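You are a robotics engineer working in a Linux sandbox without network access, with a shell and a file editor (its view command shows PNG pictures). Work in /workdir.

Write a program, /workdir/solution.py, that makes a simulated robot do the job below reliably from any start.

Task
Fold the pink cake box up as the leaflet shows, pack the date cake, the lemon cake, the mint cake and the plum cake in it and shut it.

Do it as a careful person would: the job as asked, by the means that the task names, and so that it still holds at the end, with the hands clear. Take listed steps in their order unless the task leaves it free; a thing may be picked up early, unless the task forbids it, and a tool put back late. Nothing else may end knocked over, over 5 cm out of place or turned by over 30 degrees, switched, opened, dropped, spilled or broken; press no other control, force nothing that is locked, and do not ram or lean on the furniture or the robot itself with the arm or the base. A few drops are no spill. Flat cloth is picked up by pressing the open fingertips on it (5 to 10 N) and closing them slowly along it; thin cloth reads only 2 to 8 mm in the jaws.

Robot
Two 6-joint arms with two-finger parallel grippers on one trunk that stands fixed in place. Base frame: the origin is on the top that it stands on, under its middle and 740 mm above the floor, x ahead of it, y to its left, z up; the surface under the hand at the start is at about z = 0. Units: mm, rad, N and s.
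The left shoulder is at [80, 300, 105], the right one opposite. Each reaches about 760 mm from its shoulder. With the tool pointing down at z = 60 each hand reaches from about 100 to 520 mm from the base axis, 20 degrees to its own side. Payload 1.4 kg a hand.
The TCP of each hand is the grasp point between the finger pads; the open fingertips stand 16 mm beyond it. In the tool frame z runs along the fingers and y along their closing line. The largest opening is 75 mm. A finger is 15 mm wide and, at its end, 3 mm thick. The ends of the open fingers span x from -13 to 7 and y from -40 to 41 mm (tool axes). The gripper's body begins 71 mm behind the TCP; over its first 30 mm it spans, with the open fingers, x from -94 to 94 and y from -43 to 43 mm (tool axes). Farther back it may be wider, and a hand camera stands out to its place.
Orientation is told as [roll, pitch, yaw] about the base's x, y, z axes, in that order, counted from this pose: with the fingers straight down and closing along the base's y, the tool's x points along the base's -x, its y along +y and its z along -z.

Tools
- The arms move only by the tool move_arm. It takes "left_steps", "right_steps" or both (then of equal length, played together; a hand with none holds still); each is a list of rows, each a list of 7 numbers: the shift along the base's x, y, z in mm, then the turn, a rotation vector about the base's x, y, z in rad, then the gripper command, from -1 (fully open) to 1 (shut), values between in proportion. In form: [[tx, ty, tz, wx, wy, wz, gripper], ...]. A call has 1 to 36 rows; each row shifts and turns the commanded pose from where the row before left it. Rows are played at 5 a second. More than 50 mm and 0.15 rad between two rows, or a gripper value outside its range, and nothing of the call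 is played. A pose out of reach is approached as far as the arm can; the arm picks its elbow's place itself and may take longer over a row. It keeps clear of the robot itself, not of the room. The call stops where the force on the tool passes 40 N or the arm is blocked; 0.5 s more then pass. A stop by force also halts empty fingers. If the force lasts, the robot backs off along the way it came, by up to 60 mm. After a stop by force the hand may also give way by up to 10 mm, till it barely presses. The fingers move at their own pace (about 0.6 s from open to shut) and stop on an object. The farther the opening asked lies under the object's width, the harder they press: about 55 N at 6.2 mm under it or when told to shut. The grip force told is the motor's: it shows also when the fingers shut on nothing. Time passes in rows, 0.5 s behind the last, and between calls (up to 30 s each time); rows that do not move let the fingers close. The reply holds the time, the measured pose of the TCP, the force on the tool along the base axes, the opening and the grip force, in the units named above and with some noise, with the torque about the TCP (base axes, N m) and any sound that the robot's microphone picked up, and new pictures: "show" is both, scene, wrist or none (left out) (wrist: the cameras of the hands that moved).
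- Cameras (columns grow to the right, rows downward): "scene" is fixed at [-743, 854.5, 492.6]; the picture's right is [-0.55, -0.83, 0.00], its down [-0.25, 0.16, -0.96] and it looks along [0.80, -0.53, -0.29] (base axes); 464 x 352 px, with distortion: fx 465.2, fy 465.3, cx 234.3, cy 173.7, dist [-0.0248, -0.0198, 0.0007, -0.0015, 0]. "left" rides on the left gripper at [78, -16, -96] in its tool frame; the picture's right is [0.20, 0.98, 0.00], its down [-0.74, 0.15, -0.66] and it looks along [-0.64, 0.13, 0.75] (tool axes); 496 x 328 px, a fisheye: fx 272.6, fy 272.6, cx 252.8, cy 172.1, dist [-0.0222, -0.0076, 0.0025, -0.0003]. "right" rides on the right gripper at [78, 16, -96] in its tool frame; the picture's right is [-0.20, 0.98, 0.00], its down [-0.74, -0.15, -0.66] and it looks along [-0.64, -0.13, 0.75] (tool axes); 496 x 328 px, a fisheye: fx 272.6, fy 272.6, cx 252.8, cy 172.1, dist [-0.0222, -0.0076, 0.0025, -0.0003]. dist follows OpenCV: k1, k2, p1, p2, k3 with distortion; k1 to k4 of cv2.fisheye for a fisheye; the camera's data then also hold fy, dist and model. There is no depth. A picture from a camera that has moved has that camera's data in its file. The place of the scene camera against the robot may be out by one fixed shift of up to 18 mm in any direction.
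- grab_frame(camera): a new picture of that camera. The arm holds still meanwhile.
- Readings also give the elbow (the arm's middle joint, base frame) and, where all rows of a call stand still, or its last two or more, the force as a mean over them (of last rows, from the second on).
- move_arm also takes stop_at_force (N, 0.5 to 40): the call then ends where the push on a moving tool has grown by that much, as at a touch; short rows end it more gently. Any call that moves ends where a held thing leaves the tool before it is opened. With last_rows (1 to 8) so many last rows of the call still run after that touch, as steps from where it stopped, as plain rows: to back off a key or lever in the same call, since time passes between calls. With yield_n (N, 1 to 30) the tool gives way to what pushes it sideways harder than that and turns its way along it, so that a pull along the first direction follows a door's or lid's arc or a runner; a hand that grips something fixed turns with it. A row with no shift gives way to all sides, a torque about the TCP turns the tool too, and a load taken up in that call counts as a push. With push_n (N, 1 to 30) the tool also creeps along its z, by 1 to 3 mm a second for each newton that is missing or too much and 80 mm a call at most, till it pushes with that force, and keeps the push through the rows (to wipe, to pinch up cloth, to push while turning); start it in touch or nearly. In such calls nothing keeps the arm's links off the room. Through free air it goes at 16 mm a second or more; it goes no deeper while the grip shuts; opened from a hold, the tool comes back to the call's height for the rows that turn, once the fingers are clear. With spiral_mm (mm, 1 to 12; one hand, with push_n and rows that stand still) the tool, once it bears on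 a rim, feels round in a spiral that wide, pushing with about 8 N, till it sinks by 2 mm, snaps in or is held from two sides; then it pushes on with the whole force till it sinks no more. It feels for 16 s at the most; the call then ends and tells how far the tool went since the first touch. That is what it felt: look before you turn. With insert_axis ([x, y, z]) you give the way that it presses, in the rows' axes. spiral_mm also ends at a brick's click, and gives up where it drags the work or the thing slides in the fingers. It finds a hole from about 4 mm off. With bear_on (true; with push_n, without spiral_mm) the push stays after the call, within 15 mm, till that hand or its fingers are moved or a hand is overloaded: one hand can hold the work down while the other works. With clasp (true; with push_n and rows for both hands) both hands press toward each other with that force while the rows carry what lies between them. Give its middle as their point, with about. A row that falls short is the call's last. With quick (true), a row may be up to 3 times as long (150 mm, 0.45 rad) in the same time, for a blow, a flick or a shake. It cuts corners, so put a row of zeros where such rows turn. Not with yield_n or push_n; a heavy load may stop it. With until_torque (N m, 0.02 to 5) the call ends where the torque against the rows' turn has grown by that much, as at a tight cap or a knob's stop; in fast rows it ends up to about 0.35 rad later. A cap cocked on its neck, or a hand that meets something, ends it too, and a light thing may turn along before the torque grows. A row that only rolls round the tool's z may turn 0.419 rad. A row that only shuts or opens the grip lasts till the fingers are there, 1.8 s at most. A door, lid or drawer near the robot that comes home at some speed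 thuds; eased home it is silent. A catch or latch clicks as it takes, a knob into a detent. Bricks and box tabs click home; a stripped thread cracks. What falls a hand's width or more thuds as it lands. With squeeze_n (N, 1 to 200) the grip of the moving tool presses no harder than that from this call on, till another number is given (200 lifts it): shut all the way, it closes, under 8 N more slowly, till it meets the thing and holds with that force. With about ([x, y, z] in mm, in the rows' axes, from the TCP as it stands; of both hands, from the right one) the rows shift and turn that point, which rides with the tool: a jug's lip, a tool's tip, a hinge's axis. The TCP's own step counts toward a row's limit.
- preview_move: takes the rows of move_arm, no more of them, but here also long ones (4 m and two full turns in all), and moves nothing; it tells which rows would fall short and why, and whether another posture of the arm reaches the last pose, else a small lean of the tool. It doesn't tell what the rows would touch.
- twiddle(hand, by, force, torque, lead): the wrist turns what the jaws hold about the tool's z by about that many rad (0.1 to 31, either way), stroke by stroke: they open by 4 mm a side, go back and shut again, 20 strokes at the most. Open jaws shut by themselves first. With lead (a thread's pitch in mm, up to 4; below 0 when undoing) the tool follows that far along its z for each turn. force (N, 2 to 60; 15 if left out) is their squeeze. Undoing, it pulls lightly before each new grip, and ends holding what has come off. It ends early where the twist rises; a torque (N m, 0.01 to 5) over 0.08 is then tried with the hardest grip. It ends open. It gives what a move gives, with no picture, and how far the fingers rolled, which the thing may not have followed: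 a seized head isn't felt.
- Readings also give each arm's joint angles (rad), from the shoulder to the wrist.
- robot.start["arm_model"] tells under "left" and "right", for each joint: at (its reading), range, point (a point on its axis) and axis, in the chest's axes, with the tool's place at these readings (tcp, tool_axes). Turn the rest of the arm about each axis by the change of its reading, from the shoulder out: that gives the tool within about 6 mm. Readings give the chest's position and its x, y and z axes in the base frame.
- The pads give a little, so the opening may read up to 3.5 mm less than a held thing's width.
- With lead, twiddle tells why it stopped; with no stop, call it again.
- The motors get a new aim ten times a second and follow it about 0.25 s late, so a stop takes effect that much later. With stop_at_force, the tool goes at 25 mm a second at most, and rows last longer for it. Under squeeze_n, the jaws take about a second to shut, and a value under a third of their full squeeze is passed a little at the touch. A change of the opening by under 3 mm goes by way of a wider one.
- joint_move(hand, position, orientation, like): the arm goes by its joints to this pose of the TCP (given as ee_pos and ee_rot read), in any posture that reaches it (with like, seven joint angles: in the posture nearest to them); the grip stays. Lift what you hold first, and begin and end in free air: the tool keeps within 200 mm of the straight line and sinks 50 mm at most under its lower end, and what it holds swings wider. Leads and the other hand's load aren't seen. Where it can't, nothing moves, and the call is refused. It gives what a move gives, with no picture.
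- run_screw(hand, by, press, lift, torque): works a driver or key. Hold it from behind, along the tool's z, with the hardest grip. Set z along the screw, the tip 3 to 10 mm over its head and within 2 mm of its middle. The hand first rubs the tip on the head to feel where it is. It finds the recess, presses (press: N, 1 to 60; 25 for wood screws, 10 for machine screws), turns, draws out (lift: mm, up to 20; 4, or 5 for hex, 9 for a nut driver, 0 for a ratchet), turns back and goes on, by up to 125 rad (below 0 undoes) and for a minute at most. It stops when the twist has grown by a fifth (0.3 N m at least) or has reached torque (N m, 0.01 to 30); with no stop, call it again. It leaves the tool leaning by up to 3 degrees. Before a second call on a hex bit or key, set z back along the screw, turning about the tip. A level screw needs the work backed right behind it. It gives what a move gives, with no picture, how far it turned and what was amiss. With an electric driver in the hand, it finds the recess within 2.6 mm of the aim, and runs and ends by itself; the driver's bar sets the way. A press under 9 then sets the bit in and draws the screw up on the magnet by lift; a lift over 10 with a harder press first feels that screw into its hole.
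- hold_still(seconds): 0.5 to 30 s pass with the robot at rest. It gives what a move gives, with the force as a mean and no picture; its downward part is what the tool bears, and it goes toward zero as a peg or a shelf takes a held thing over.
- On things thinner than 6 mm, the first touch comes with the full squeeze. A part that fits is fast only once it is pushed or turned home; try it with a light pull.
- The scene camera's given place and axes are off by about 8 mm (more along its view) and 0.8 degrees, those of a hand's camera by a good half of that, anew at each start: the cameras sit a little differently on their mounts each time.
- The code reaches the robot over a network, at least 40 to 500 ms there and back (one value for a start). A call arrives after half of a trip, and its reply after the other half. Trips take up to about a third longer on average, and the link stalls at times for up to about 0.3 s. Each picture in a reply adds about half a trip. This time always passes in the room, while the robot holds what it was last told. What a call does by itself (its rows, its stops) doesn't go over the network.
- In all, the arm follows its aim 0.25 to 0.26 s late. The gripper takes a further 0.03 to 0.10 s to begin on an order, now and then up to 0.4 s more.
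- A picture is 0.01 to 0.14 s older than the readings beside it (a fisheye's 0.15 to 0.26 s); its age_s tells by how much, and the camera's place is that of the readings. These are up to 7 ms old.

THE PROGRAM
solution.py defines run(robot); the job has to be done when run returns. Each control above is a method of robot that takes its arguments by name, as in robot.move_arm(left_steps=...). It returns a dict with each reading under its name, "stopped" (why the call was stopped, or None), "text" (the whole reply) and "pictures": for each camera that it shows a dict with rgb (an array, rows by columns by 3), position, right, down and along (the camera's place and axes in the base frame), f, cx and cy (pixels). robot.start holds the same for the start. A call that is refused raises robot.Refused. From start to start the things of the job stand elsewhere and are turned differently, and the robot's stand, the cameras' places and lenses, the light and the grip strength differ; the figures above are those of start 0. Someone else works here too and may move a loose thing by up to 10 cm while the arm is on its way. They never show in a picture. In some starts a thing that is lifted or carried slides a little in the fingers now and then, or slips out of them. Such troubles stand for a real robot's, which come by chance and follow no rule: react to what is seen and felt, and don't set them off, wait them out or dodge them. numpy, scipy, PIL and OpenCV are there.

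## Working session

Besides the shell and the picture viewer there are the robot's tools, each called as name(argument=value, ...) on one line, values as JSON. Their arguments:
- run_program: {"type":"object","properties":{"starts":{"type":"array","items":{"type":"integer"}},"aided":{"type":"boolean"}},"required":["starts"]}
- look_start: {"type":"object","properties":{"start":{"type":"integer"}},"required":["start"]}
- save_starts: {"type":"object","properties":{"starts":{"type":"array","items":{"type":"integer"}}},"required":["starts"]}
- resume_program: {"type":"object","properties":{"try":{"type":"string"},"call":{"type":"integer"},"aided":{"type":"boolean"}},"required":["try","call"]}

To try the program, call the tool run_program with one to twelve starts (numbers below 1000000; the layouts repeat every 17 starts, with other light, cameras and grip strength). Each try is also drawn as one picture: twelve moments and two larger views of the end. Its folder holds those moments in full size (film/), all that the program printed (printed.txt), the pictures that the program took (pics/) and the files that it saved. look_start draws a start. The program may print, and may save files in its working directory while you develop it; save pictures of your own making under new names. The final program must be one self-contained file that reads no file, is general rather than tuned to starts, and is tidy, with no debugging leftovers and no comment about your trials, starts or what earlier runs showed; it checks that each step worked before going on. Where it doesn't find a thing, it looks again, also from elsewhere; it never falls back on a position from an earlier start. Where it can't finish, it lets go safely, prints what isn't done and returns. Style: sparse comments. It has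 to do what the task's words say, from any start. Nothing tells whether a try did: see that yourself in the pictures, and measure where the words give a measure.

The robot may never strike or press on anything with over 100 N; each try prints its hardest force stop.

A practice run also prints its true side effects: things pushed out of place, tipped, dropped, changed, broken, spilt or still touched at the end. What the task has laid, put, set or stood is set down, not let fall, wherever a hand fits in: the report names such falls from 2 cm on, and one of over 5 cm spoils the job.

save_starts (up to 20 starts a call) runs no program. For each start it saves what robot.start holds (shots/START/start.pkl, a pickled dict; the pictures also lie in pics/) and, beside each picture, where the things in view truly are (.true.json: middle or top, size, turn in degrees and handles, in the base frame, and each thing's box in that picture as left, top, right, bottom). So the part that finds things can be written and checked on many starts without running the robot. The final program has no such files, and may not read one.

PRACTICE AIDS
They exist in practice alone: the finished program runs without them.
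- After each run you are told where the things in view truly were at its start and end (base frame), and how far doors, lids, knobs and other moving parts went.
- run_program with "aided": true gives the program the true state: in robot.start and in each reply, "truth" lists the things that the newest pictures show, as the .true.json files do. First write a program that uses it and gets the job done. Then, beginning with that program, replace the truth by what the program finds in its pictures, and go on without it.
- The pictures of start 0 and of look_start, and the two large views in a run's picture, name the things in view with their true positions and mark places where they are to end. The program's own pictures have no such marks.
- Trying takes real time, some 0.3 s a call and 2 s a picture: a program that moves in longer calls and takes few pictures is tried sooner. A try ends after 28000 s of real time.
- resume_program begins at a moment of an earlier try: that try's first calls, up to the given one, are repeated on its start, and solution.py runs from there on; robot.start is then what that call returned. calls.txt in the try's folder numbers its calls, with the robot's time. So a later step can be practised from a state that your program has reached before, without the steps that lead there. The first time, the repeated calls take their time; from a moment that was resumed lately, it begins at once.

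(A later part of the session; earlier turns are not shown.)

```bash
cd /workdir; ls runs/124_start67 | head -20; tail -5 runs/124_start67/calls.txt; tail -c 600 runs/124_start67/printed.txt; for s in 38 24; do tail -3 runs/124_start$s/calls.txt; done; cat tools/p.sh; R=124 tools/p.sh "END|TROUBLE|Not done"
```

```text
calls.txt
film
film.png
pics
printed.txt
solution.py
403 1155.6 s move_arm
404 1163.2 s hold_still
405 1168.8 s move_arm
406 1169.4 s grab_frame
407 1172.5 s move_arm
87 see l 0.91 h0.3 (401,65,26) d(2,4,-0.7)
  slide (401,70,25) -> (405,72,16)
   #389 see l 0.92 h0.3 (403,72,17) d(-1,2,-0.6)
  plan fold_back 11s (402,74,16) right 80 (65, 20) -90 8 hold [34. 26.]
   #393 see r 0.66 h0.4 (403,72,17) d(-2,2,-0.4)
   #397 see r 0.77 h0.4 (399,73,16) d(1,-3,-1.2) back 22(-10~1)?
 again fold_back back #397 t1108 cpu164 
  plan fold_back 28s (400,71,15) right 80 (70, 45) -90 7 hold [ 34. -52.]
   #402 see r 0.67 h0.5 (399,73,16) d(1,-0,-0.8)
   #406 see r 0.79 h0.3 (399,71,17) d(-0,-2,-1.2) back 22(-17~1)? wing- 80(+14~2)
 again fold_back back #406 t1169 cpu195 
444 1272.3 s hold_still
445 1278.9 s move_arm
446 1279.5 s grab_frame
340 1010.1 s move_arm
341 1010.7 s grab_frame
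342 1013.6 s move_arm
#!/bin/bash
# printed output of all starts of the last run (or run $R), filtered by grep pattern $1
cd /workdir; n=${R:-$(ls -d runs/* | sort -V | tail -1 | sed 's/runs.//;s/_.*//')}; date +%H:%M
for d in runs/${n}_start${S:-*}; do echo "## $d"; grep -v '^ *$' $d/printed.txt | grep -E "${1:-.}" | cut -c1-${W:-150} | tail -${N:-60}; done
11:56
## runs/124_start18
END all done
## runs/124_start23
  TROUBLE #174 on the left, the arm would meet the robot's body ['fold_ear', 'insist', 'insist', 'follow', 'play']
END all done
## runs/124_start24
## runs/124_start25
  TROUBLE #381 the right arm finds no free route ['fold_back', 'begin', 'arrive', 'approach', 'travel']
  TROUBLE #394 the right arm finds no free route ['fold_back', 'begin', 'arrive', 'approach', 'travel']
END st recent call last):
## runs/124_start26
END all done
## runs/124_start28
  TROUBLE #349 on the left, the arm would meet the robot's body ['fold_back', 'insist', 'insist', 'follow', 'play']
  TROUBLE #369 on the left, the arm would meet the robot's body ['fold_back', 'insist', 'insist', 'follow', 'play']
  TROUBLE #383 on the left, the arm would meet the robot's body ['fold_back', 'insist', 'insist', 'follow', 'play']
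  TROUBLE #397 the right arm finds no free route ['fold_back', 'begin', 'arrive', 'see', 'see', 'travel']
END all done
## runs/124_start29
  TROUBLE #183 the left arm was stopped in row 6 (right hand): the force on the tool passed its limit at  ['fold_front', 'roll_front', 'lock_front', '
END all done
## runs/124_start30
  TROUBLE #98 the right arm finds no free route ['fold_flap', 'pry', 'nudge', 'approach', 'travel']
  TROUBLE #207 the right arm was stopped in row 5 (left hand): the force on the tool passed its limit at  ['fold_front', 'roll_front', 'lock_front', '
END all done
## runs/124_start38
  TROUBLE #192 the left arm finds no free route ['fold_ear', 'begin', 'arrive', 'approach', 'travel']
  TROUBLE #349 on the left, the arm would meet the robot's body ['fold_flap', 'pry', 'begin', 'hold', 'follow', 'play']
  TROUBLE #362 on the left, the arm would meet the robot's body ['fold_flap', 'pry', 'begin', 'hold', 'follow', 'play']
## runs/124_start49
  TROUBLE #376 no push brings the cake board to a better place ['pack', 'bring_nearer', 'push_board', 'plan_push', 'plan_push']
  TROUBLE #381 no push brings the cake board to a better place ['pack', 'bring_nearer', 'push_board', 'plan_push', 'plan_push']
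  TROUBLE #392 no push brings the cake board to a better place ['pack', 'bring_nearer', 'push_board', 'plan_push', 'plan_push']
  TROUBLE #399 no push brings the cake board to a better place ['pack', 'bring_nearer', 'push_board', 'plan_push', 'plan_push']
  TROUBLE #406 no push brings the cake board to a better place ['pack', 'bring_nearer', 'push_board', 'plan_push', 'plan_push']
  TROUBLE #413 no push brings the cake board to a better place ['pack', 'bring_nearer', 'push_board', 'plan_push', 'plan_push']
  TROUBLE #420 no push brings the cake board to a better place ['pack', 'bring_nearer', 'push_board', 'plan_push', 'plan_push']
END st recent call last):
## runs/124_start50
  TROUBLE #223 the right arm was stopped in row 1 (left hand): the held thing left the tool; the commande ['fold_front', 'roll_front', 'lock_front', '
  TROUBLE #442 no push brings the cake board to a better place ['pack', 'bring_nearer', 'push_board', 'plan_push', 'plan_push']
  TROUBLE #447 no push brings the cake board to a better place ['pack', 'bring_nearer', 'push_board', 'plan_push', 'plan_push']
  TROUBLE #458 no push brings the cake board to a better place ['pack', 'bring_nearer', 'push_board', 'plan_push', 'plan_push']
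  TROUBLE #465 no push brings the cake board to a better place ['pack', 'bring_nearer', 'push_board', 'plan_push', 'plan_push']
  TROUBLE #472 no push brings the cake board to a better place ['pack', 'bring_nearer', 'push_board', 'plan_push', 'plan_push']
  TROUBLE #479 no push brings the cake board to a better place ['pack', 'bring_nearer', 'push_board', 'plan_push', 'plan_push']
  TROUBLE #486 no push brings the cake board to a better place ['pack', 'bring_nearer', 'push_board', 'plan_push', 'plan_push']
END st recent call last):
## runs/124_start67
  TROUBLE #196 the left arm finds no free route ['fold_front', 'pry', 'begin', 'hold', 'clear_for', 'park', 'travel']
```

```bash
cd /workdir && cat src/hands.py src/plan.py
```

```text
class Hands:
    """Both arms at the table: getting about, holding the box down and sliding it to where a task can be done."""

    def __init__(self, robot):
        self.robot, self.rng = robot, np.random.default_rng(0)
        self.belief = Belief({side: inverse(side, read_pose(robot.start, side), RECKONED)[0] for side in SIGN})
        self.arms = {side: Arm(robot, side, self.belief) for side in SIGN}
        for side, arm in self.arms.items():
            arm.other = self.arms[OTHER[side]]
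        self.room = self.holding = None
        self.setbacks = 0

    @property
    def B(self):
        return self.belief.box(self.belief.x)[0]

    @property
    def angles(self):
        return self.belief.box(self.belief.x)[1]

    def sight(self, arm, q, view=None):
        balls = np.vstack([np.c_[spheres(arm.other.side, arm.other.q, arm.other.opening), RADII], STAND_BALLS])
        balls[:, :3] = apply(inv(forward(arm.side, q + self.belief.offsets(arm.side))[0] @ arm.seat), balls[:, :3])
        return Sight(view or arm.view, arm.side, q, arm.seat, arm.opening, balls)

    def snap(self, arm):
        time.sleep(0.5)
        arm.view = View(arm.heard(self.robot.grab_frame(camera=arm.side))['pictures'][arm.side])
        return self.sight(arm, arm.bent(arm.view.T @ inv(arm.mount)))

    def outlooks(self, arm, target, heights=(65, 190)):
        """Free postures in which the hand's camera sees the target past the fingers, the nearest first."""
        spots = self.rng.uniform((-280, -280, heights[0]), (280, 280, heights[1]), (150, 40, 3)) + target * (1, 1, 0)
        T = np.concatenate([pointing(arm.side, p, *self.rng.uniform((-20, -30, -105), (45, 30, 105))) for p in spots])
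        q, reach = inverse(arm.side, T)
        C = T @ arm.seat
        u, v = arm.view.pixels(dot(np.swapaxes(C[:, :3, :3], 1, 2), (target - C[:, :3, 3])[:, None])).T
        q = q[(reach > 0.1) & (np.abs(u / arm.view.w - 0.5) < 0.3) & (np.abs(v / arm.view.h - 0.25) < 0.13)]
        q = q[self.clearance(arm.side, q, arm.opening) > 25]
        return q[np.argsort(norm((q - arm.q) * JOINT_SWEEP))]

    def look_at(self, arm, target, heights=(65, 190)):
        """Brings a camera over a point, with no panel in between."""
        q = self.outlooks(arm, target, heights)[:150]
        if not len(q):
            raise Trouble(f'the {arm.side} hand finds no place to look from')
        rays = (forward(arm.side, q)[0] @ arm.seat)[:, :3, 3] - target
        line = apply(inv(self.B), target + np.linspace(0.1, 1, 25)[:, None, None] * rays)
        hidden = from_panels(line, self.angles, raised_panels(self.angles)).min(0) < 12
        cost = 500 * hidden + 2 * norm(rays[:, :2]) + norm(rays) + norm((q - arm.q) * JOINT_SWEEP) / 3
        self.travel(arm, q[cost.argmin()], WIDE)

    def see(self, arm, *names):
        """Looks until the box's place and the named creases are known; returns whether the hand had to move for it."""
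        for attempt in range(6):
            sight = self.snap(arm)
            if self.belief.update(sight) < FOUND:
                self.belief.stir(min(6 * 2.5 ** attempt, 40), creases=3 * attempt)
                if attempt:
                    places = seeds(self.B[:3, 3], 140, 20, heading(self.B) / DEG + np.arange(-36, 37, 12))
                    self.belief.suspect(locate('box', [sight], self.belief, places, (15, 15, 0, 0.1))[0])
            elif self.belief.haze(sight, names) < 1 + attempt / 3:
                self.belief.suspects.clear()
                return attempt > 0
            name = max(names, key=self.belief.doubt, default='base')
            postures = self.outlooks(arm, apply(self.B @ panel_frames(self.angles)[name], vec(*np.mean(PANELS[name][3], 0), 0)))[:30]
            if len(postures):
                cost = [self.belief.promise(self.sight(arm, q - self.belief.offsets(arm.side)), names) for q in postures]
                self.travel(arm, postures[np.argmin(cost + norm((postures - arm.q) * JOINT_SWEEP) / 1500)], arm.at['opening'])
        raise Trouble('the box is not seen plainly')

    def gaps(self, side, q, opening, avoid=None):
        P, other = spheres(side, q, opening), self.arms[OTHER[side]]
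        P[..., :FINGERS, 2] -= 10 * self.arms[side].laden
        avoid = spheres(other.side, other.q, other.opening)[None] if avoid is None else avoid
        box = (from_panels(apply(inv(self.B), P), self.angles, raised_panels(self.angles)) - RADII).min(-1)
        tucked = norm((P[..., :-10, :] - FOOT[side])[..., :2]).min(-1) - 20
        return np.stack([*self.room.gaps(P), np.minimum(box + 5, 99), tucked, *(between_arms(P, a) for a in avoid)], -1)

    def clearance(self, side, q, opening, avoid=None):
        return self.gaps(side, q, opening, avoid).min(-1)

    def travel(self, arm, goal, opening):
        def gaps(q):
            return np.concatenate([self.gaps(arm.side, q, max(opening, arm.opening)), *(norm((q - bar) * JOINT_SWEEP)[..., None] / 6 for bar in barred)], -1)

        barred, press = [], Way(points=[arm.other.at])
        for attempt in range(5):
            route, lack = find_route(gaps, arm.q, goal, self.rng)
            try:
                if lack < 6 + 3 * attempt:
                    return arm.swing(route[1:], opening)
            except (Barred, Blocked) as error:
                if isinstance(error, Barred):
                    arm.regain()
                elif self.holding is arm.other:
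                    arm.other.follow(press)
                if norm((goal - arm.q) * JOINT_SWEEP) < 30:
                    return
                barred.append(arm.q)
                with suppress(Barred, Blocked):
                    arm.swing([route[from_segment(arm.q, route[:-1], route[1:]).argmin()]], opening)
        raise Trouble(f'the {arm.side} arm finds no free route')

    def approach(self, arm, way):
        w = way.points[0]
        q = inverse(arm.side, tool_pose(w))[0]
        if norm((q - arm.q) * JOINT_SWEEP) > 20:
            self.travel(arm, q, 0 if w['shut'] else w['opening'])

    def park(self, arm, avoid=None):
        spots = [FOOT[arm.side] + (r * np.cos(az), r * np.sin(az), z) for az in np.arange(-2.2, 2.3, 0.2) for r in (170, 240, 330) for z in (-15, 30)]
        q, reach = inverse(arm.side, np.concatenate([pointing(arm.side, np.array(spots), 10, 0, roll) for roll in (0, 80, -80)]))
        q = q[reach > 0.05]
        worth = 20 * np.minimum(self.clearance(arm.side, q, arm.opening, avoid), 45) - norm((q - arm.q) * JOINT_SWEEP)
        self.travel(arm, q[worth.argmax()], arm.at['opening'])

    def clear_for(self, side, way):
        """Takes the other arm out of the way."""
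        arm = self.arms[OTHER[side]]
        q = np.vstack([inverse(side, way.keys().poses())[0], self.arms[side].q])
        avoid = spheres(side, np.vstack([q, (q[0] + q[-1]) / 2]), WIDE)
        if min(between_arms(spheres(arm.side, arm.q, arm.opening), a) for a in avoid) < 40:
            self.park(arm, avoid)

    def retreat(self, arm, opening, height=63):
        """Takes the load off a hand and draws it up, slanting away from whatever is near."""
        tip, start = arm.tip(arm.at['finger']), Way(points=[arm.at])
        slants = [slant + more * Z for more in (0, 45) for slant in (0 * Z, *(20 * ring(8)), *(45 * ring(8)))]
        ways = [start[:].to(force=0.7 * arm.at['force'] * Z).to().to(opening=opening, shut=False).to(tip + slant + max(height - tip[2], 10) * Z, speed=30)[1:] for slant in slants]
        q, reach = inverse(arm.side, np.array([way.poses()[-1] for way in ways]))
        worth = np.minimum(np.minimum(self.clearance(arm.side, q, opening), 200 * reach), 25) - norm(np.array(slants)) / 5
        for k in np.argsort(-worth)[:4]:
            try:
                return arm.follow(ways[k])
            except Trouble:
                ways = [way[-1:] for way in ways]

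    def insist(self, arm, way, **options):
        """Follows a way to its end, although card that yields in the jaws counts as lost and stops both arms."""
        press = Way(points=[arm.other.at])
        for _ in range(8):
            try:
                return arm.follow(way, **options)
            except Slip:
                way = arm.rest
                if self.holding:
                    arm.other.follow(press)

    def let_go(self):
        if self.holding:
            arm, self.holding = self.holding, None
            self.retreat(arm, 0)

    def hold(self, arm, T, press):
        tip = apply(T, TIP)
        way = Way(T[:3, :3]).to(tip + 60 * Z).to(tip + 8 * Z).to(tip, -2 * Z).to(force=press * Z).to(force=self.B[:3, :3] @ press)
        self.clear_for(arm.side, way)
        self.approach(arm, way)
        self.holding = arm
        try:
            arm.follow(way)
        except Barred:
            if arm.force[2] > 0.8 * press[2]:
                raise

    def arrive(self, arm, way):
        """Goes to where a way in the box's frame begins and looks; returns whether the box still lies where it did."""
        B = self.B
        self.approach(arm, way.placed(B))
        self.belief.stir(3)
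        strayed = self.see(arm)
        if apart(B, self.B, 150) < 22:
            if strayed:
                self.approach(arm, way.placed(self.B))
            return True

    def arrange(self, task):
        """A plan for the task; the box is first slid to another place if it cannot be done where it lies."""
        self.let_go()
        for way in task.ways:
            way.cost += self.rng.uniform(0, 2 * min(self.setbacks, 4))
        for attempt in range(5):
            plan = plan_at(self.room, self.B, task)
            if plan.score >= 9 + 4 * min(self.setbacks, 2) - 4 * attempt:
                return plan
            better = plan_elsewhere(self.room, self.B, task, self.rng, self.angles)
            if better.score > plan.score + 3:
                move = plan_slide(self.room, self.B, better.B, self.angles)
                arm = self.arms[move.side]
                self.clear_for(arm.side, move.way)
                way = move.way.placed(inv(self.B))
                if self.arrive(arm, way):
                    arm.follow(way.placed(self.B))
                    self.belief.stir(9, move.B, 2)
                    self.see(arm)
            elif plan.way:
                return plan
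        raise Stuck('no place was found where both hands reach the box')

    def begin(self, task):
        """Brings both hands into place for a task; returns the working arm and the style of its way."""
        for _ in range(4):
            plan = self.arrange(task)
            arm = self.arms[plan.side]
            if plan.hold is None:
                self.clear_for(plan.side, plan.way.placed(self.B))
            else:
                self.hold(arm.other, plan.hold, task.press)
            if self.arrive(arm, plan.way):
                return arm, plan.way.style
        raise Trouble('the box does not stay in place')


class Task:
    """A piece of work on the box: ways for the working hand to choose from, and spots where the other may hold it down."""

    def __init__(self, ways, states, spots=None, press=(0, 0, -12), spot_costs=0.0):
        self.ways, self.states, self.spots, self.press, self.spot_costs = ways, states, spots, vec(*press), spot_costs
        self.helpers, self.sides, self.keep_free = [], SIGN, []
        self.points = np.unique(np.vstack([rim_points(angles) for angles in states]), axis=0)

    def room_at(self, room, B):
        p = apply(B, self.points[self.points[:, 2] > 20])
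        return np.min([room.for_box(B, self.points), *(norm(p - ball[:3]).min(-1, initial=np.inf) - ball[3] for ball in self.keep_free)], 0)


def ease(room, side, T, openings, forces, at_cakes=False):
    """How well (mm) an arm gets through rows of poses while it exerts the forces; its spheres, as they stand and as commanded."""
    q, reach = inverse(side, T)
    margin, P = 200 * reach.min(-1), np.zeros(T.shape[:-2] + (2, len(RADII), 3))
    ok = margin > 0
    if ok.any():
        q, T = q[ok], T[ok]
        tips = T[..., :3, 3] + T[..., :3, :3] @ TIP
        J = jacobian(side, q, tips)[..., :3]
        bend = dot(J, np.broadcast_to(forces, ok.shape + tips.shape[1:])[ok][..., None, :]) / STIFFNESS
        real, commanded = spheres(side, q, openings), spheres(side, q + (1 + UNREAD_GIVE) * bend - room.belief.offsets(side), openings)
        P[ok] = np.stack([real, commanded], -3)
        spare = np.minimum(q + bend - Q_LO, Q_HI - q - bend).min(-1)
        margin[ok] = np.min([200 * reach[ok], 200 * spare + 15, 300 * (0.44 - np.hypot(bend[..., 1:4].sum(-1), bend[..., 4])),
                             3 * (98 - norm((J * bend[..., None]).sum(-2))), *room.gaps(real, True)[:-1 if at_cakes else None],
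                             (from_body(commanded[..., :-10, :]) - RADII[:-10]).min(-1) - 3,
                             np.where(tips[..., 2] < 10, 25 - room.beyond(tips, room.table), np.inf)], (0, -1))
    return margin, P


def way_ease(room, side, B, way, at_cakes=False):
    keys = way.keys()
    forces = np.array([w['force'] for w in keys.points])
    return ease(room, side, B[..., None, :, :] @ keys.poses(), keys.openings(), forces @ np.swapaxes(B[..., :3, :3], -1, -2), at_cakes)


def pointing(side, p, tilt, sway=0, roll=0):
    """Tool poses with the fingertip at points p, tilted away from the arm's foot and swayed sideways (degrees)."""
    out = p - FOOT[side]
    T = flat(0, 0, np.arctan2(out[..., 1], out[..., 0]))
    turns = Rotation.from_euler('YXZ', np.stack(np.broadcast_arrays(-tilt, sway, roll), -1), degrees=True)
    T[..., :3, :3], T[..., :3, 3] = T[..., :3, :3] @ turns.as_matrix() @ DOWN, p
    return T @ pose(-TIP)


HOLDS = [(tilt, sway, roll) for tilt in (14, 27, 38, 0, -12) for sway in (0, 20, -20) for roll in (0, 80, -80)]
ENOUGH = 25.0


def best_hold(room, side, B, task, other):
    """The best pose in which an arm holds the box down beside the other arm's spheres."""
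    T = np.concatenate([pointing(side, apply(B, task.spots), *hold) for hold in HOLDS])
    above = pose(60 * Z) @ T
    margin, P = ease(room, side, np.stack([T, above], 1), 0, vec(B[:3, :3] @ task.press, 0 * Z))
    ok = margin > 0
    if not ok.any():
        return margin.max(), None
    T, P, lifted, margin = T[ok], P[ok, 0], P[ok, 1, 0], margin[ok]
    margin = np.min([margin, between_arms(P[:, None], other).min((-1, -2)), between_arms(lifted, other[0, 0])], 0)
    local = apply(inv(B), P[:, 0])
    for angles in task.states:
        margin = np.minimum(margin, (from_panels(local, angles, raised_panels(angles)) - RADII).min(-1) + 8)
    awkward = np.concatenate([np.full(len(task.spots), ((tilt - 10) / 10) ** 2 + abs(sway) / 7 + abs(roll) / 50) + task.spot_costs
                              for tilt, sway, roll in HOLDS])[ok]
    best = np.argmax(np.minimum(margin, ENOUGH) - awkward)
    return margin[best], T[best]


def best_help(room, side, B, ways, other):
    """The best of the ways in which an arm may lend a hand beside the other arm's spheres."""
    margin, P = ease(room, side, B @ np.array([way.poses() for way in ways]), 55, 0 * Z)
    ok = margin > 0
    margin[ok] = np.minimum(margin[ok], between_arms(P[ok, :, None, 0], other[:, 0]).min((-1, -2)) + 5)
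    best = np.argmax(np.minimum(margin, ENOUGH) - np.array([way.cost for way in ways]) + 100 * (margin > 0) + 100 * ok)
    return margin[best], ways[best]


def options(room, B, task):
    """For each place of the box, the scores of all (side, way) pairs."""
    clear = task.room_at(room, B) + 8
    scores = np.full((len(B), 2, len(task.ways)), -np.inf)
    for i, side in enumerate(SIGN):
        limit = clear
        if task.spots is not None:
            far = norm((apply(B, task.spots) - FOOT[OTHER[side]])[..., :2])
            limit = np.minimum(clear, np.minimum(610 - far, far - 140).max(-1))
        ok = (limit > 0) & (side in task.sides)
        for k, way in enumerate(task.ways):
            scores[ok, i, k] = np.minimum(np.minimum(way_ease(room, side, B[ok], way)[0], limit[ok]), ENOUGH) - way.cost
    return scores


class Plan:
    def __init__(self, score=-np.inf, B=None, side=None, way=None, hold=None):
        self.score, self.B, self.side, self.way, self.hold = score, B, side, way, hold


def plan_at(room, B, task, scores=None, floor=-10.0, tries=8):
    scores = options(room, B[None], task)[0] if scores is None else scores
    best = Plan()
    for index in np.argsort(-scores, None)[:tries]:
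        score, side, way = scores.flat[index], list(SIGN)[index // len(task.ways)], task.ways[index % len(task.ways)]
        if score <= max(best.score, floor, -way.cost):
            continue
        hold = None
        if task.spots is not None:
            worker = way_ease(room, side, B[None], way)[1][0]
            margin, hold = best_help(room, OTHER[side], B, task.helpers, worker) if task.helpers else best_hold(room, OTHER[side], B, task, worker)
            score = min(score, margin - way.cost) if margin > 0 else -np.inf
        if score > best.score:
            best = Plan(score, B, side, way, hold)
    return best


def places_near(B, rng, turning, n=6000):
    """Other places for the box, the nearest first, and the effort to get there."""
    shift = rng.normal(size=(n, 3)) * (1, 1, 0.006 * turning) * rng.uniform(15, 130, (n, 1))
    effort = norm(shift[:, :2]) + 200 * np.abs(shift[:, 2])
    shift, pivot = shift[np.argsort(effort)], pose(-80 * X)
    return B @ pivot @ flat(*shift.T) @ inv(pivot), np.sort(effort)


def plan_elsewhere(room, B, task, rng, angles):
    places, effort = places_near(B, rng, max(angles['side+'], angles['side-']) > 55)
    ok = task.room_at(room, places) > 0
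    places, toll = places[ok], effort[ok] / 25
    best, worth = Plan(), -np.inf
    for i in range(0, len(places), 120):
        if worth > ENOUGH - 3 - toll[i] - i / 40:
            break
        scores = options(room, places[i:i + 120], task)
        hopes = scores.max((1, 2)) - toll[i:i + 120]
        for k in np.argsort(-hopes)[:5]:
            if hopes[k] > worth and plan_slide(room, B, places[i + k], angles).way:
                plan = plan_at(room, places[i + k], task, scores[k], worth + toll[i + k], 3)
                if plan.score - toll[i + k] > worth:
                    best, worth = plan, plan.score - toll[i + k]
    return best


def slide_path(B0, B1, spot):
    a, b, turn = apply(B0, spot), apply(B1, spot), wrap(heading(B1) - heading(B0))
    s = np.linspace(0, 1, int(norm(b - a) / 25 + abs(turn) / 0.12) + 2)
    return flat(*(a + s[:, None] * (b - a)).T[:2], heading(B0) + s * turn) @ pose(-spot * (1, 1, 0))


DRAG = 10.0


def drag_holds(B, side, angles):
    """Tool poses in the box's frame from which it can be slid: jaws on a raised side, or else fingertips on a flat panel."""
    grips = [pose(crease(name, along)[:3, 3] + (33 if angles['back'] > 15 else 27) * Z, crease(name)[:3, :3] @ lean(t, flip, pitch)) @ pose(-TIP)
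             for name in ('side+', 'side-') if angles[name] > 55
             for along, (t, pitch), flip in product((0, -35, 35), ((4, 0), (4, -20), (4, 20), (4, -38)), (0, 1))]
    if grips:
        return np.array(grips), True
    spots = apply(B, [(x, y, CARD) for x in (40, 0, -40, -180, -216, -255) for y in (0, 35, -35)])
    return inv(B) @ np.concatenate([pointing(side, spots, tilt) for tilt in (14, 27, 0)]), False


def plan_slide(room, B0, B1, angles):
    """An arm and its way to slide the box from one place to another."""
    path, best, wide = slide_path(B0, B1, -40 * X), Plan(), 34 if angles['back'] > 15 else 50
    clear = room.for_box(path, rim_points(angles))
    if clear.min() < min(clear[0], 4) - 2:
        return best
    for side in SIGN:
        local, gripped = drag_holds(path[len(path) // 2], side, angles)
        T = np.concatenate([path @ local[:, None], pose(60 * Z) @ path[[0, -1]] @ local[:, None]], 1)
        margin, P = ease(room, side, T, wide, -DRAG * Z * (not gripped))
        others = [name for name in raised_panels(angles) if not (gripped and ('side' in name or 'ear' in name and angles[name] < 20))]
        margin = np.minimum(margin, (from_panels(apply(inv(B0), P[:, 0, 0]), angles, others) - RADII).min(-1) + 4)
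        scores = np.minimum(margin, ENOUGH) - 10 * (1 + local[:, 2, 2])
        k = scores.argmax()
        if margin[k] > 3 and scores[k] > best.score:
            tips = T[k, :-2, :3, 3] + T[k, :-2, :3, :3] @ TIP
            way = Way(T[k, 0, :3, :3], wide).to(tips[0] + 60 * Z).to(tips[0] + 15 * Z)
            if gripped:
                way.to(tips[0], speed=10).to(opening=12).to(opening=3, shut=True).to().to()
                for tip, R in zip(tips, T[k, :, :3, :3]):
                    way.to(tip + 2 * Z, R=R, speed=12)
                way.to(tips[-1]).to().to(opening=wide, shut=False).to()
            else:
                pull = 0.6 * DRAG * unit(tips[-1] - tips[0])
                way.to(tips[0], -DRAG * Z, speed=6)
                for tip, R in zip(tips[1:], T[k, 1:, :3, :3]):
                    way.to(tip, pull - DRAG * Z, R=R, speed=12)
                way.to(force=pull - DRAG * Z).to(force=-DRAG * Z).to()
            best = Plan(scores[k], B1, side, way.to(tips[-1] + 60 * Z, speed=30))
    return best


def find_route(gaps, start, goal, rng):
    """Postures that lead from start to goal in straight joint moves, as clear of things as can be."""
    def judge(routes):
        s = np.linspace(0, 1, 11)[:, None]
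        q = routes[:, :-1, None] + s * (routes[:, 1:, None] - routes[:, :-1, None])
        q = q.reshape(len(routes), -1, 6)
        away = [norm((q - end) * JOINT_SWEEP)[..., None] for end in (start, goal)]
        need = np.minimum(np.minimum(ends[0] + 0.12 * away[0], ends[1] + 0.12 * away[1]) - 3, ENOUGH)
        return np.maximum(need - gaps(q), 0).max((1, 2)), norm(np.diff(routes, axis=1) * JOINT_SWEEP).sum(-1)

    ends = gaps(np.array([start, goal]))
    best = np.linspace(start, goal, 5)
    lack = judge(best[None])[0][0]
    if lack <= 0:
        return best[[0, -1]], 0
    for spread in 0.25, 0.6, 0.9, 0.4, 0.25, 0.15, 0.08, 0.05:
        noise = rng.normal(size=(70, 5, 6)) * rng.uniform(0, 1, (70, 5, 1)) + rng.normal(size=(70, 1, 6))
        noise[0] = noise[:, 0] = noise[:, -1] = 0
        routes = best + noise * spread * rng.uniform(0.2, 1, (70, 1, 1)) * (0.5, 0.8, 0.8, 0.8, 0.4, 0.5)
        routes[:, 1:-1] = np.clip(routes[:, 1:-1], ROUTE_LO, ROUTE_HI)
        lacks, lengths = judge(routes)
        k = np.argmin(60 * lacks + lengths)
        best, lack = routes[k], lacks[k]
    return best, lack


JOINT_SWEEP = vec(350, 350, 350, 220, 160, 70)
ROUTE_LO, ROUTE_HI = vec(-2.4, -0.9, 0.55, -0.6, 0.6, -2.0), vec(2.4, 1.6, 2.9, 1.5, 2.55, 2.0)
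```

```bash
cd /workdir && for s in 18 23 24 25 26 28 29 30 38 49 50 67; do echo $s $(grep -o "cpu[0-9]*" runs/124_start$s/printed.txt | tail -1) $(grep -oE "plan [a-z_]* [0-9]+s|[0-9]+s$" runs/124_start$s/printed.txt | awk '{v=$NF; sub("s","",v); if (v+0>12) printf "%s; ", $0}') $(stat -c %y runs/124_start$s/printed.txt | cut -c12-19) $(ls -t runs/124_start$s/pics | head -1) $(stat -c %y runs/124_start$s/pics/$(ls -t runs/124_start$s/pics | head -1) | cut -c12-19); done; for s in 25 28; do R=124 S=$s N=600 tools/p.sh | awk '/DONE fold_flap tuck/{f=1} f' | grep -v " see " | head -60; done
```

```text
18 cpu181 plan pry 22s; plan fold_back 15s; 11:45:00 000_left.json 00:00:00
23 cpu268 plan pry 19s; plan pry 43s; plan pry 49s; plan fold_back 23s; 11:48:52 000_left.json 00:00:00
24 cpu192 plan pry 27s; plan pry 27s; plan fold_back 36s; 11:36:25 000_left.json 00:00:00
25 cpu265 plan pry 24s; plan fold_back 20s; plan fold_back 28s; 11:46:45 000_left.json 00:00:00
26 cpu242 plan pry 26s; plan fold_back 33s; 11:49:02 000_left.json 00:00:00
28 cpu502 plan pry 28s; plan fold_ear 14s; plan pry 23s; plan pry 14s; plan fold_back 58s; plan fold_back 33s; plan fold_back 31s; plan fold_back 74s; plan fold_back 48s; 11:55:07 000_left.json 00:00:00
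29 cpu233 plan pry 18s; plan pry 22s; plan fold_back 31s; 11:45:53 000_left.json 00:00:00
30 cpu125 11:38:05 000_left.json 00:00:00
38 cpu161 plan pry 22s; 11:40:50 000_left.json 00:00:00
49 cpu175 plan pry 32s; plan fold_ear 21s; plan pry 20s; plan fold_back 13s; 14s; 11:45:10 000_left.json 00:00:00
50 cpu145 plan pry 15s; 11:46:23 000_left.json 00:00:00
67 cpu195 plan pry 30s; plan fold_back 28s; 11:40:36 000_left.json 00:00:00
DONE fold_flap tuck #367 t1079 cpu148 {'bear+': 95, 'bear-': 95, 'wing-': 97, 'wing+': 93, 'tuck': 78}
  plan fold_back 0s (376,110,34) left z[ 0.  -0.3 -0.9] x[ 0.   0.9 -0.3] 62 25 
 again fold_back back #375 t1117 cpu153 
  slide (379,111,33) -> (372,199,30)
  plan fold_back 20s (371,200,30) right 55 (70, 45) -90 10 hold [ 34. -52.]
  TROUBLE #381 the right arm finds no free route ['fold_back', 'begin', 'arrive', 'approach', 'travel']
  slide (369,200,30) -> (355,214,33)
  plan fold_back 12s (355,216,33) right 55 (70, 45) -90 10 hold [ 34. -51.]
  TROUBLE #394 the right arm finds no free route ['fold_back', 'begin', 'arrive', 'approach', 'travel']
  plan fold_back 28s (356,214,33) right 55 (70, 45) -90 8 hold [ 34. -52.]
 again fold_back back #413 t1317 cpu252 
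DONE fold_back back #413 t1317 cpu252 {'back': 24, 'bear+': 94, 'bear-': 95, 'wing-': 97, 'lid': 13, 'wing+': 93, 'tuck': 78}
   #416 cake date (612,242,46) z9  true [609. 244.   9.] -133.0 
   #416 cake lemon (546,182,42) z19  true [543. 183.   9.] -137.0 
   #416 cake mint (608,115,44) z7  true [604. 117.   9.] -133.0 
   #416 cake plum (675,177,33) z6  true [670. 178.   9.] -145.0 
  plan logged 0s (359,213,33) left 0 11 
  carry lemon left (29,32,0) tilt 22
   #418 cake date (608,243,49) z7  true [609. 244.   9.] -133.0 
   #418 cake lemon (541,182,41) z9  true [543. 183.   9.] -137.0 
   #418 cake mint (606,114,44) z5  true [604. 117.   9.] -133.0 
   #418 cake plum (674,176,31) z4  true [670. 178.   9.] -145.0 
   #424 cake lemon (364,258,33) z3 in(29,32,-0) true [366. 256.  70.] -146.0 
   #426 cake date (607,246,48) z9  true [609. 244.   9.] -133.0 
   #426 cake lemon (363,260,35) z9 in(28,34,2) true [362. 259.   3.] -145.0 
   #426 cake mint (611,115,45) z4  true [604. 117.   9.] -133.0 
   #426 cake plum (681,177,38) z-0  true [670. 178.   9.] -145.0 
 again pack 1 #426 t1353 cpu256 
DONE pack 1 #426 t1353 cpu256 {'back': 24, 'bear+': 94, 'bear-': 95, 'wing-': 97, 'lid': 13, 'wing+': 93, 'tuck': 78}
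  carry date left (-35,32,0) tilt 36
   #428 cake date (609,243,19) z5  true [609. 244.   9.] -133.0 
   #428 cake mint (607,110,41) z2  true [604. 117.   9.] -133.0 
   #428 cake plum (671,178,37) z4  true [670. 178.   9.] -145.0 
 again pack 2 #428 t1358 cpu256 
  carry date left (-35,32,0) tilt 30
   #430 cake date (609,244,44) z6  true [609. 244.   9.] -133.0 
   #430 cake plum (675,177,36) z3  true [670. 178.   9.] -145.0 
 again pack 2 #430 t1362 cpu257 
  carry date left (-35,32,0) tilt 36
   #432 cake date (610,244,19) z5  true [609. 244.   9.] -133.0 
   #432 cake mint (606,112,44) z4  true [604. 117.   9.] -133.0 
   #432 cake plum (669,180,37) z6  true [670. 178.   9.] -145.0 
 again pack 2 #432 t1366 cpu257 
   #434 cake date (608,246,51) z8  true [609. 244.   9.] -133.0 
   #434 cake mint (605,113,48) z4  true [604. 117.   9.] -133.0 
   #434 cake plum (671,178,35) z5  true [670. 178.   9.] -145.0 
  slide (357,216,33) -> (342,218,33)
  plan logged 2s (339,221,33) left 12 23 
  carry date left (-35,32,0) tilt 36
   #440 cake date (613,240,26) z1  true [609. 244.   9.] -133.0 
   #440 cake mint (605,111,46) z4  true [604. 117.   9.] -133.0 
   #440 cake plum (670,176,38) z4  true [670. 178.   9.] -145.0 
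 again pack 2 #440 t1387 cpu260 
   #442 cake date (608,244,48) z8  true [609. 244.   9.] -133.0 
   #442 cake plum (675,178,38) z3  true [670. 178.   9.] -145.0 
  plan logged 0s (339,221,33) left 12 22 
  carry date left (-35,32,0) tilt 36
   #444 cake date (612,241,24) z3  true [609. 244.   9.] -133.0 
   #444 cake mint (607,108,46) z2  true [604. 117.   9.] -133.0 
   #444 cake plum (671,176,35) z5  true [670. 178.   9.] -145.0 
DONE fold_flap tuck #321 t899 cpu145 {'bear+': 95, 'wing-': 93, 'bear-': 95, 'wing+': 92, 'tuck': 70}
  plan fold_back 0s (372,96,31) left z[ 0.  -0.3 -0.9] x[ 0.   0.9 -0.3] 62 25 
 again fold_back back #329 t932 cpu147 
  slide (373,101,31) -> (411,49,30)
  slide (400,53,30) -> (439,74,30)
  plan fold_back 58s (436,77,30) left -30 (65, 20) -90 -1 hold [ 34. -26.]
   #340 left hand out of reach, approached as far as the arm can: row 10 (row 10: the arm would meet the other arm; short by 23.0 mm and 0.07 rad)
   #342 left hand out of reach, approached as far as the arm can: row 11 (row 11: the arm would meet the robot's body; short by 24.0 mm and 0.087 rad)
   #344 left hand out of reach, approached as far as the arm can: row 10 (row 10: the arm would meet the robot's body; short by 18.0 mm and 0.105 rad)
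   #348 left hand out of reach, approached as far as the arm can: row 13 (row 13: the arm would meet the robot's body; short by 5.0 mm and 0.035 rad)
   #349 left hand out of reach, approached as far as the arm can: row 1 (row 1: the arm would meet the robot's body; short by 20.0 mm and 0.035 rad)
  TROUBLE #349 on the left, the arm would meet the robot's body ['fold_back', 'insist', 'insist', 'follow', 'play']
  plan fold_back 33s (441,77,30) left -30 (65, 20) -90 -1 hold [ 34. -26.]
   #358 left hand out of reach, approached as far as the arm can: row 10 (row 10: the arm would meet the robot's body; short by 7.0 mm and 0.105 rad)
   #360 left hand out of reach, approached as far as the arm can: row 5 (row 5: the arm would meet the robot's body; short by 23.0 mm and 0.105 rad)
   #362 left hand out of reach, approached as far as the arm can: row 5 (row 5: the arm would meet the robot's body; short by 30.0 mm and 0.122 rad)
   #364 left hand out of reach, approached as far as the arm can: row 5 (row 5: the arm would meet the robot's body; short by 17.0 mm and 0.07 rad)
   #368 left hand out of reach, approached as far as the arm can: row 12 (row 12: the arm would meet the robot's body; short by 12.0 mm and 0.087 rad)
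   #369 left hand out of reach, approached as far as the arm can: row 1 (row 1: the arm would meet the robot's body; short by 17.0 mm and 0.122 rad)
  TROUBLE #369 on the left, the arm would meet the robot's body ['fold_back', 'insist', 'insist', 'follow', 'play']
  plan fold_back 31s (443,77,30) left -30 (65, 20) -90 -4 hold [ 34. -26.]
   #378 left hand out of reach, approached as far as the arm can: row 15 (row 15: the arm would meet the robot's body; short by 10.0 mm and 0.052 rad)
   #382 left hand out of reach, approached as far as the arm can: row 10 (row 10: the arm would meet the robot's body; short by 3.0 mm and 0.035 rad)
   #383 left hand out of reach, approached as far as the arm can: row 1 (row 1: the arm would meet the robot's body; short by 6.0 mm and 0.07 rad)
  TROUBLE #383 on the left, the arm would meet the robot's body ['fold_back', 'insist', 'insist', 'follow', 'play']
  slide (449,83,30) -> (440,142,26)
  plan fold_back 74s (438,143,25) right 55 (70, 45) -90 6 hold [ 34. -51.]
  TROUBLE #397 the right arm finds no free route ['fold_back', 'begin', 'arrive', 'see', 'see', 'travel']
  slide (438,144,25) -> (440,149,25)
  plan fold_back 48s (436,154,25) right 55 (70, 45) -90 7 hold [ 34. -52.]
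 again fold_back back #417 t1431 cpu471 
DONE fold_back back #417 t1431 cpu471 {'back': 23, 'bear+': 95, 'wing-': 92, 'lid': 12, 'bear-': 94, 'wing+': 92, 'tuck': 70}
   #420 cake lemon (734,210,75) z7  true [737. 210.   9.] 74.0 
   #420 cake mint (648,237,-7) z6  true [650. 235.   9.] 78.0 
   #420 cake plum (623,150,61) z7  true [625. 149.   9.] 66.0 
  plan logged 0s (437,149,25) left 22 15 
  carry plum left (164,73,-27) tilt 36
   #422 cake lemon (736,210,72) z9  true [737. 210.   9.] 74.0 
   #422 cake mint (655,235,-14) z6  true [650. 235.   9.] 78.0 
   #422 cake plum (628,147,67) z7  true [625. 149.   9.] 66.0 
   #428 cake plum (559,287,-2) z0  true [550. 283.  68.] 93.0 
   #430 cake lemon (733,211,78) z13  true [737. 210.   9.] 74.0 
   #430 cake mint (652,232,-10) z7  true [650. 235.   9.] 78.0 
   #430 cake plum (546,274,4) z1  true [546. 275.   0.] 93.0 
 again pack 1 #430 t1467 cpu479 
  carry plum left (29,32,-0) tilt 12
   #432 cake mint (652,234,-16) z8  true [650. 235.   9.] 78.0 
   #432 cake plum (549,276,5) z-2  true [546. 275.   0.] 93.0 
   #438 cake plum (454,191,24) z3 in(29,32,0) true [453. 192.  74.] 24.0 
   #440 cake plum (445,192,23) z1 in(23,37,-2) true [447. 195.   3.] 23.0 
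 again pack 1 #440 t1493 cpu482 
DONE pack 1 #440 t1493 cpu482 {'back': 23, 'bear+': 94, 'wing-': 92, 'lid': 12, 'bear-': 94, 'wing+': 92, 'tuck': 70}
  carry mint left (-35,32,-0) tilt 41
   #442 cake lemon (727,212,72) z11  true [737. 210.   9.] 74.0 
   #442 cake mint (648,236,-15) z8  true [650. 235.   9.] 78.0 
   #448 cake mint (393,164,25) z3 in(-35,32,-0) true [395. 163.  70.] 27.0 1
   #450 cake lemon (723,207,74) z14  true [737. 210.   9.] 74.0 
   #450 cake mint (392,171,27) z9 in(-33,38,2) true [394. 172.   3.] 27.0 
   #450 cake plum (449,194,20) z5 in(29,36,-5) true [451. 196.   3.] 21.0 
 again pack 2 #450 t1522 cpu486 
```

```bash
cd /workdir && cat src/ways.py | sed -n '/^def tilt_way/,$p'; cat src/box.py
```

```text
def tilt_way(grip, top):
    """The jaws take a wall and tilt the tray about the back wall's crease, which breaks it; then they set the tray down."""
    def turn(way, first, last):
        for a in np.linspace(first, last, 7):
            T = turn_about(vec(-86.5, 0, 1.5), -a * DEG * Y) @ grip
            way.to(T[:3, 3], R=rot(-min(a / 4, 3) * DEG * Y) @ T[:3, :3], speed=12)
        return way

    tip = grip[:3, 3]
    there = turn(Way(grip[:3, :3], 50).to(tip + 55 * Z).to(tip, speed=12).to(opening=12).to(shut=True).to().to().to(), 0, top)
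    return there, turn(there[-1:], top, 0).to().to(opening=50, shut=False).to().to(tip + 55 * Z, speed=20)


def tilt_task(angles):
    places = ('front', 0), ('side+', -35), ('side-', 35)
    styles = [(wall_grip(*place, 0, flip, pitch), top) for place, flip, pitch, top in product(places, (0, 1), (0, 20, -20), (62, 50))]
    ways = [joined(*tilt_way(*style)).offered(style, (62 - style[1]) / 3) for style in styles]
    return Task(ways, [angles])


def push_way(style, lid, first, last, force=0.0):
    """The shut fingers go along behind the lid while its angle and the back wall's together go from first to last.

    A lid that is bent already is pushed near its crease, so that its wings pass over the ears."""
    (bearing, tilts, roll), way = style, Way()
    contact = ((115, 160), (-268, -213)) if lid < 30 else ((150, 158), (-155, -213))
    for total in np.linspace(first, last, int(abs(last - first) / 10) + 2):
        F = panel_frames({'back': min(total - lid, 90), 'lid': max(total - 90, lid)})['lid']
        R = rot(bearing * DEG * Z) @ rot(-np.interp(total, (45, 160), tilts) * DEG * Y) @ rot(roll * DEG * Z) @ DOWN
        p = apply(F, vec(np.interp(total, *contact), np.interp(total, (40, 90), (-45, -15)) * np.sin(bearing * DEG), 0))
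        sunk = half_tip(R, F[:3, 2]) + 35 * max(0.1 - R[:, 2] @ F[:3, 2], 0)
        way.to(p - sunk * F[:3, 2], force * F[:3, 2], R=R, speed=15)
    return way


def reach_behind(style, angles, last):
    way = push_way(style, angles['lid'], angles['back'] + angles['lid'] - 6, last, 0.8)
    first = way.points[0]
    return joined(Way(first['R']).to(first['p'] - 60 * first['R'][:, 2]), way)


def raise_way(style, angles):
    back = push_way(style, angles['lid'], 120, 45)
    return reach_behind(style, angles, 120), back.to(back.last['p'] - 40 * back.last['R'][:, 2])


def push_styles(angles):
    tilts = [pair for pair in ((70, 45), (65, 20), (40, 15)) if pair[0] + angles['back'] + angles['lid'] > 80]
    return product((0, 30, -30, 55, -55, 80, -80), tilts, (0, 90, -90))


def raise_task(angles):
    ways = [joined(*raise_way(style, angles)).offered(style, abs(style[0]) / 25) for style in push_styles(angles)]
    spots = spots_on('base', 30, 22)
    return Task(ways, [angles, dict(angles, back=60), dict(angles, back=90), dict(angles, back=90, lid=30)], spots[spots[:, 0] < 50], -12 * Z)


def guide_way(style, lid=68, tuck=75, pinch=114):
    """The jaws go over the lid's edge, pinch its flap inward and take it down behind the front wall; then they let go and leave."""
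    def across(way, lid, tuck, shift=(0, 0, 0), slack=0, **changes):
        F = panel_frames({'back': 90, 'lid': lid, 'tuck': tuck})
        upper, lower = apply(F['lid'], (inward - 297) * X), apply(F['tuck'], -325 * X)
        line = unit(upper - lower)
        R = crease('front')[:3, :3] @ lean(np.arcsin(line[2]) / DEG, flip, pitch)
        p = lower + corner_drop(pitch) * np.cross(Y, line) - 15 * R[1, 2] * Y + shift
        way.to(p, R=R, opening=min(norm(upper - lower) + slack, WIDE), **changes)

    inward, flip, pitch = style
    over, down, leave = (Way(finger=1 - 2 * flip) for _ in range(3))
    across(over, 70, 75, 78 * X, 4)
    across(over, lid, tuck, (45, 0, 28), 4)
    across(over, lid, tuck, (7, 0, 9), 4, speed=15)
    across(over, lid + 1.5, tuck, force=-1.5 * Z, speed=4)
    for angle in (tuck + pinch) / 2, pinch, pinch, pinch:
        across(over, lid + 2, angle, force=-1.5 * Z)
    across(down, 81, pinch - 4, force=-2 * Z, speed=6)
    for _ in range(2):
        across(leave, 81, pinch - 4, 3 * Z, 10)
    across(leave, 81, pinch - 4, (16, 0, 42), 10, speed=10)
    across(leave, 70, 75, 78 * X, 4, speed=25)
    return over, down, leave


def guide_offers(*state, spurned=()):
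    return [joined(*guide_way(style, *state)).offered(style, abs(style[0] - 33) / 4 + abs(style[2] + 10) / 15 + 30 * (style[1:] in spurned))
            for style in product((33, 25, 44), (0, 1), (-45, -30, -15, 0, 15, 28))]


def shut_task(angles):
    ways = [reach_behind(style, angles, 180).to(force=-8 * Z).offered(style, abs(style[0]) / 25) for style in push_styles(angles)]
    task = Task(ways, [angles, dict(angles, back=90)], vec(70, 0, 60)[None])
    task.helpers = guide_offers()
    return task


CARD = 3.0


def both_ways(half):
    return half + [(x, -y) for x, y in half[::-1]]


def blank_panels():
    """name: (parent, point on its crease, direction away from the parent, outline), all in the flat blank."""
    panels = {
        'base': (None, (0, 0), (1, 0), both_ways([(-86.5, 81.5), (86.5, 81.5)])),
        'front': ('base', (86.5, 0), (1, 0), both_ways([(86.5, 82.8), (134, 82.8)])),
        'top': ('front', (134, 0), (1, 0), both_ways([(134, 79.5), (141.5, 79.5)])),
        'inner': ('top', (141.5, 0), (1, 0), both_ways([(141.5, 79.5), (185.5, 77)])),
        'back': ('base', (-86.5, 0), (-1, 0), both_ways([(-135, 81.5), (-86.5, 81.5)])),
        'lid': ('back', (-135, 0), (-1, 0), both_ways([(-297, 77.5), (-135, 77.5)])),
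        'tuck': ('lid', (-297, 0), (-1, 0), both_ways([(-337, 60), (-297, 71)])),
    }
    for s, mark in (1, '+'), (-1, '-'):
        for name, parent, point, out, outline in (
                ('side', 'base', (0, 81.5), (0, 1), [(-83, 81.5), (-83, 129.5), (83, 129.5), (83, 81.5)]),
                ('fear', 'side' + mark, (83, 106), (1, 0), [(83, 83.5), (83, 128), (125, 128), (141, 118), (141, 83.5)]),
                ('bear', 'side' + mark, (-83, 106), (-1, 0), [(-138, 83.5), (-138, 118), (-122, 128), (-83, 128), (-83, 83.5)]),
                ('wing', 'lid', (-216, 77.5), (0, 1), [(-289, 77.5), (-274, 116), (-184, 116), (-165, 107), (-150, 96), (-142, 85), (-140.5, 77.5)])):
            panels[name + mark] = (parent, (point[0], s * point[1]), (out[0], s * out[1]), [(x, s * y) for x, y in outline][::s])
    return panels


PANELS = blank_panels()


def panel_frames(angles):
    """Where each panel's points of the flat blank lie in the box's frame; angles in degrees."""
    frames = {None: np.eye(4)}
    for name, (parent, point, out, _) in PANELS.items():
        frames[name] = frames[parent] @ turn_about(vec(*point, CARD / 2), angles.get(name, 0) * DEG * vec(out[1], -out[0], 0))
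    return frames


def crease(name, along=0.0):
    """Frame on the table under a crease of the flat blank, y away from the parent panel."""
    _, point, out, _ = PANELS[name]
    R = frame(Z, vec(*out, 0))
    return pose(vec(*point, 0) + along * R[:, 0], R)


def rim_points(angles, step=45):
    frames, points = panel_frames(angles), []
    for name, (*_, outline) in PANELS.items():
        corners = np.array([(x, y, CARD / 2) for x, y in outline])
        for a, b in zip(corners, np.roll(corners, 1, 0)):
            points += list(apply(frames[name], np.linspace(a, b, int(norm(b - a) / step) + 1, endpoint=False)))
    return np.unique(np.round(np.array(points) / 4), axis=0) * 4


def raised_panels(angles):
    return [name for name, F in panel_frames(angles).items() if F[2, 2] < 0.99 or F[2, 3] > 5]


def carried(name):
    """A panel and all that hang on it."""
    return [name] + [panel for child in PANELS if PANELS[child][0] == name for panel in carried(child)]
```

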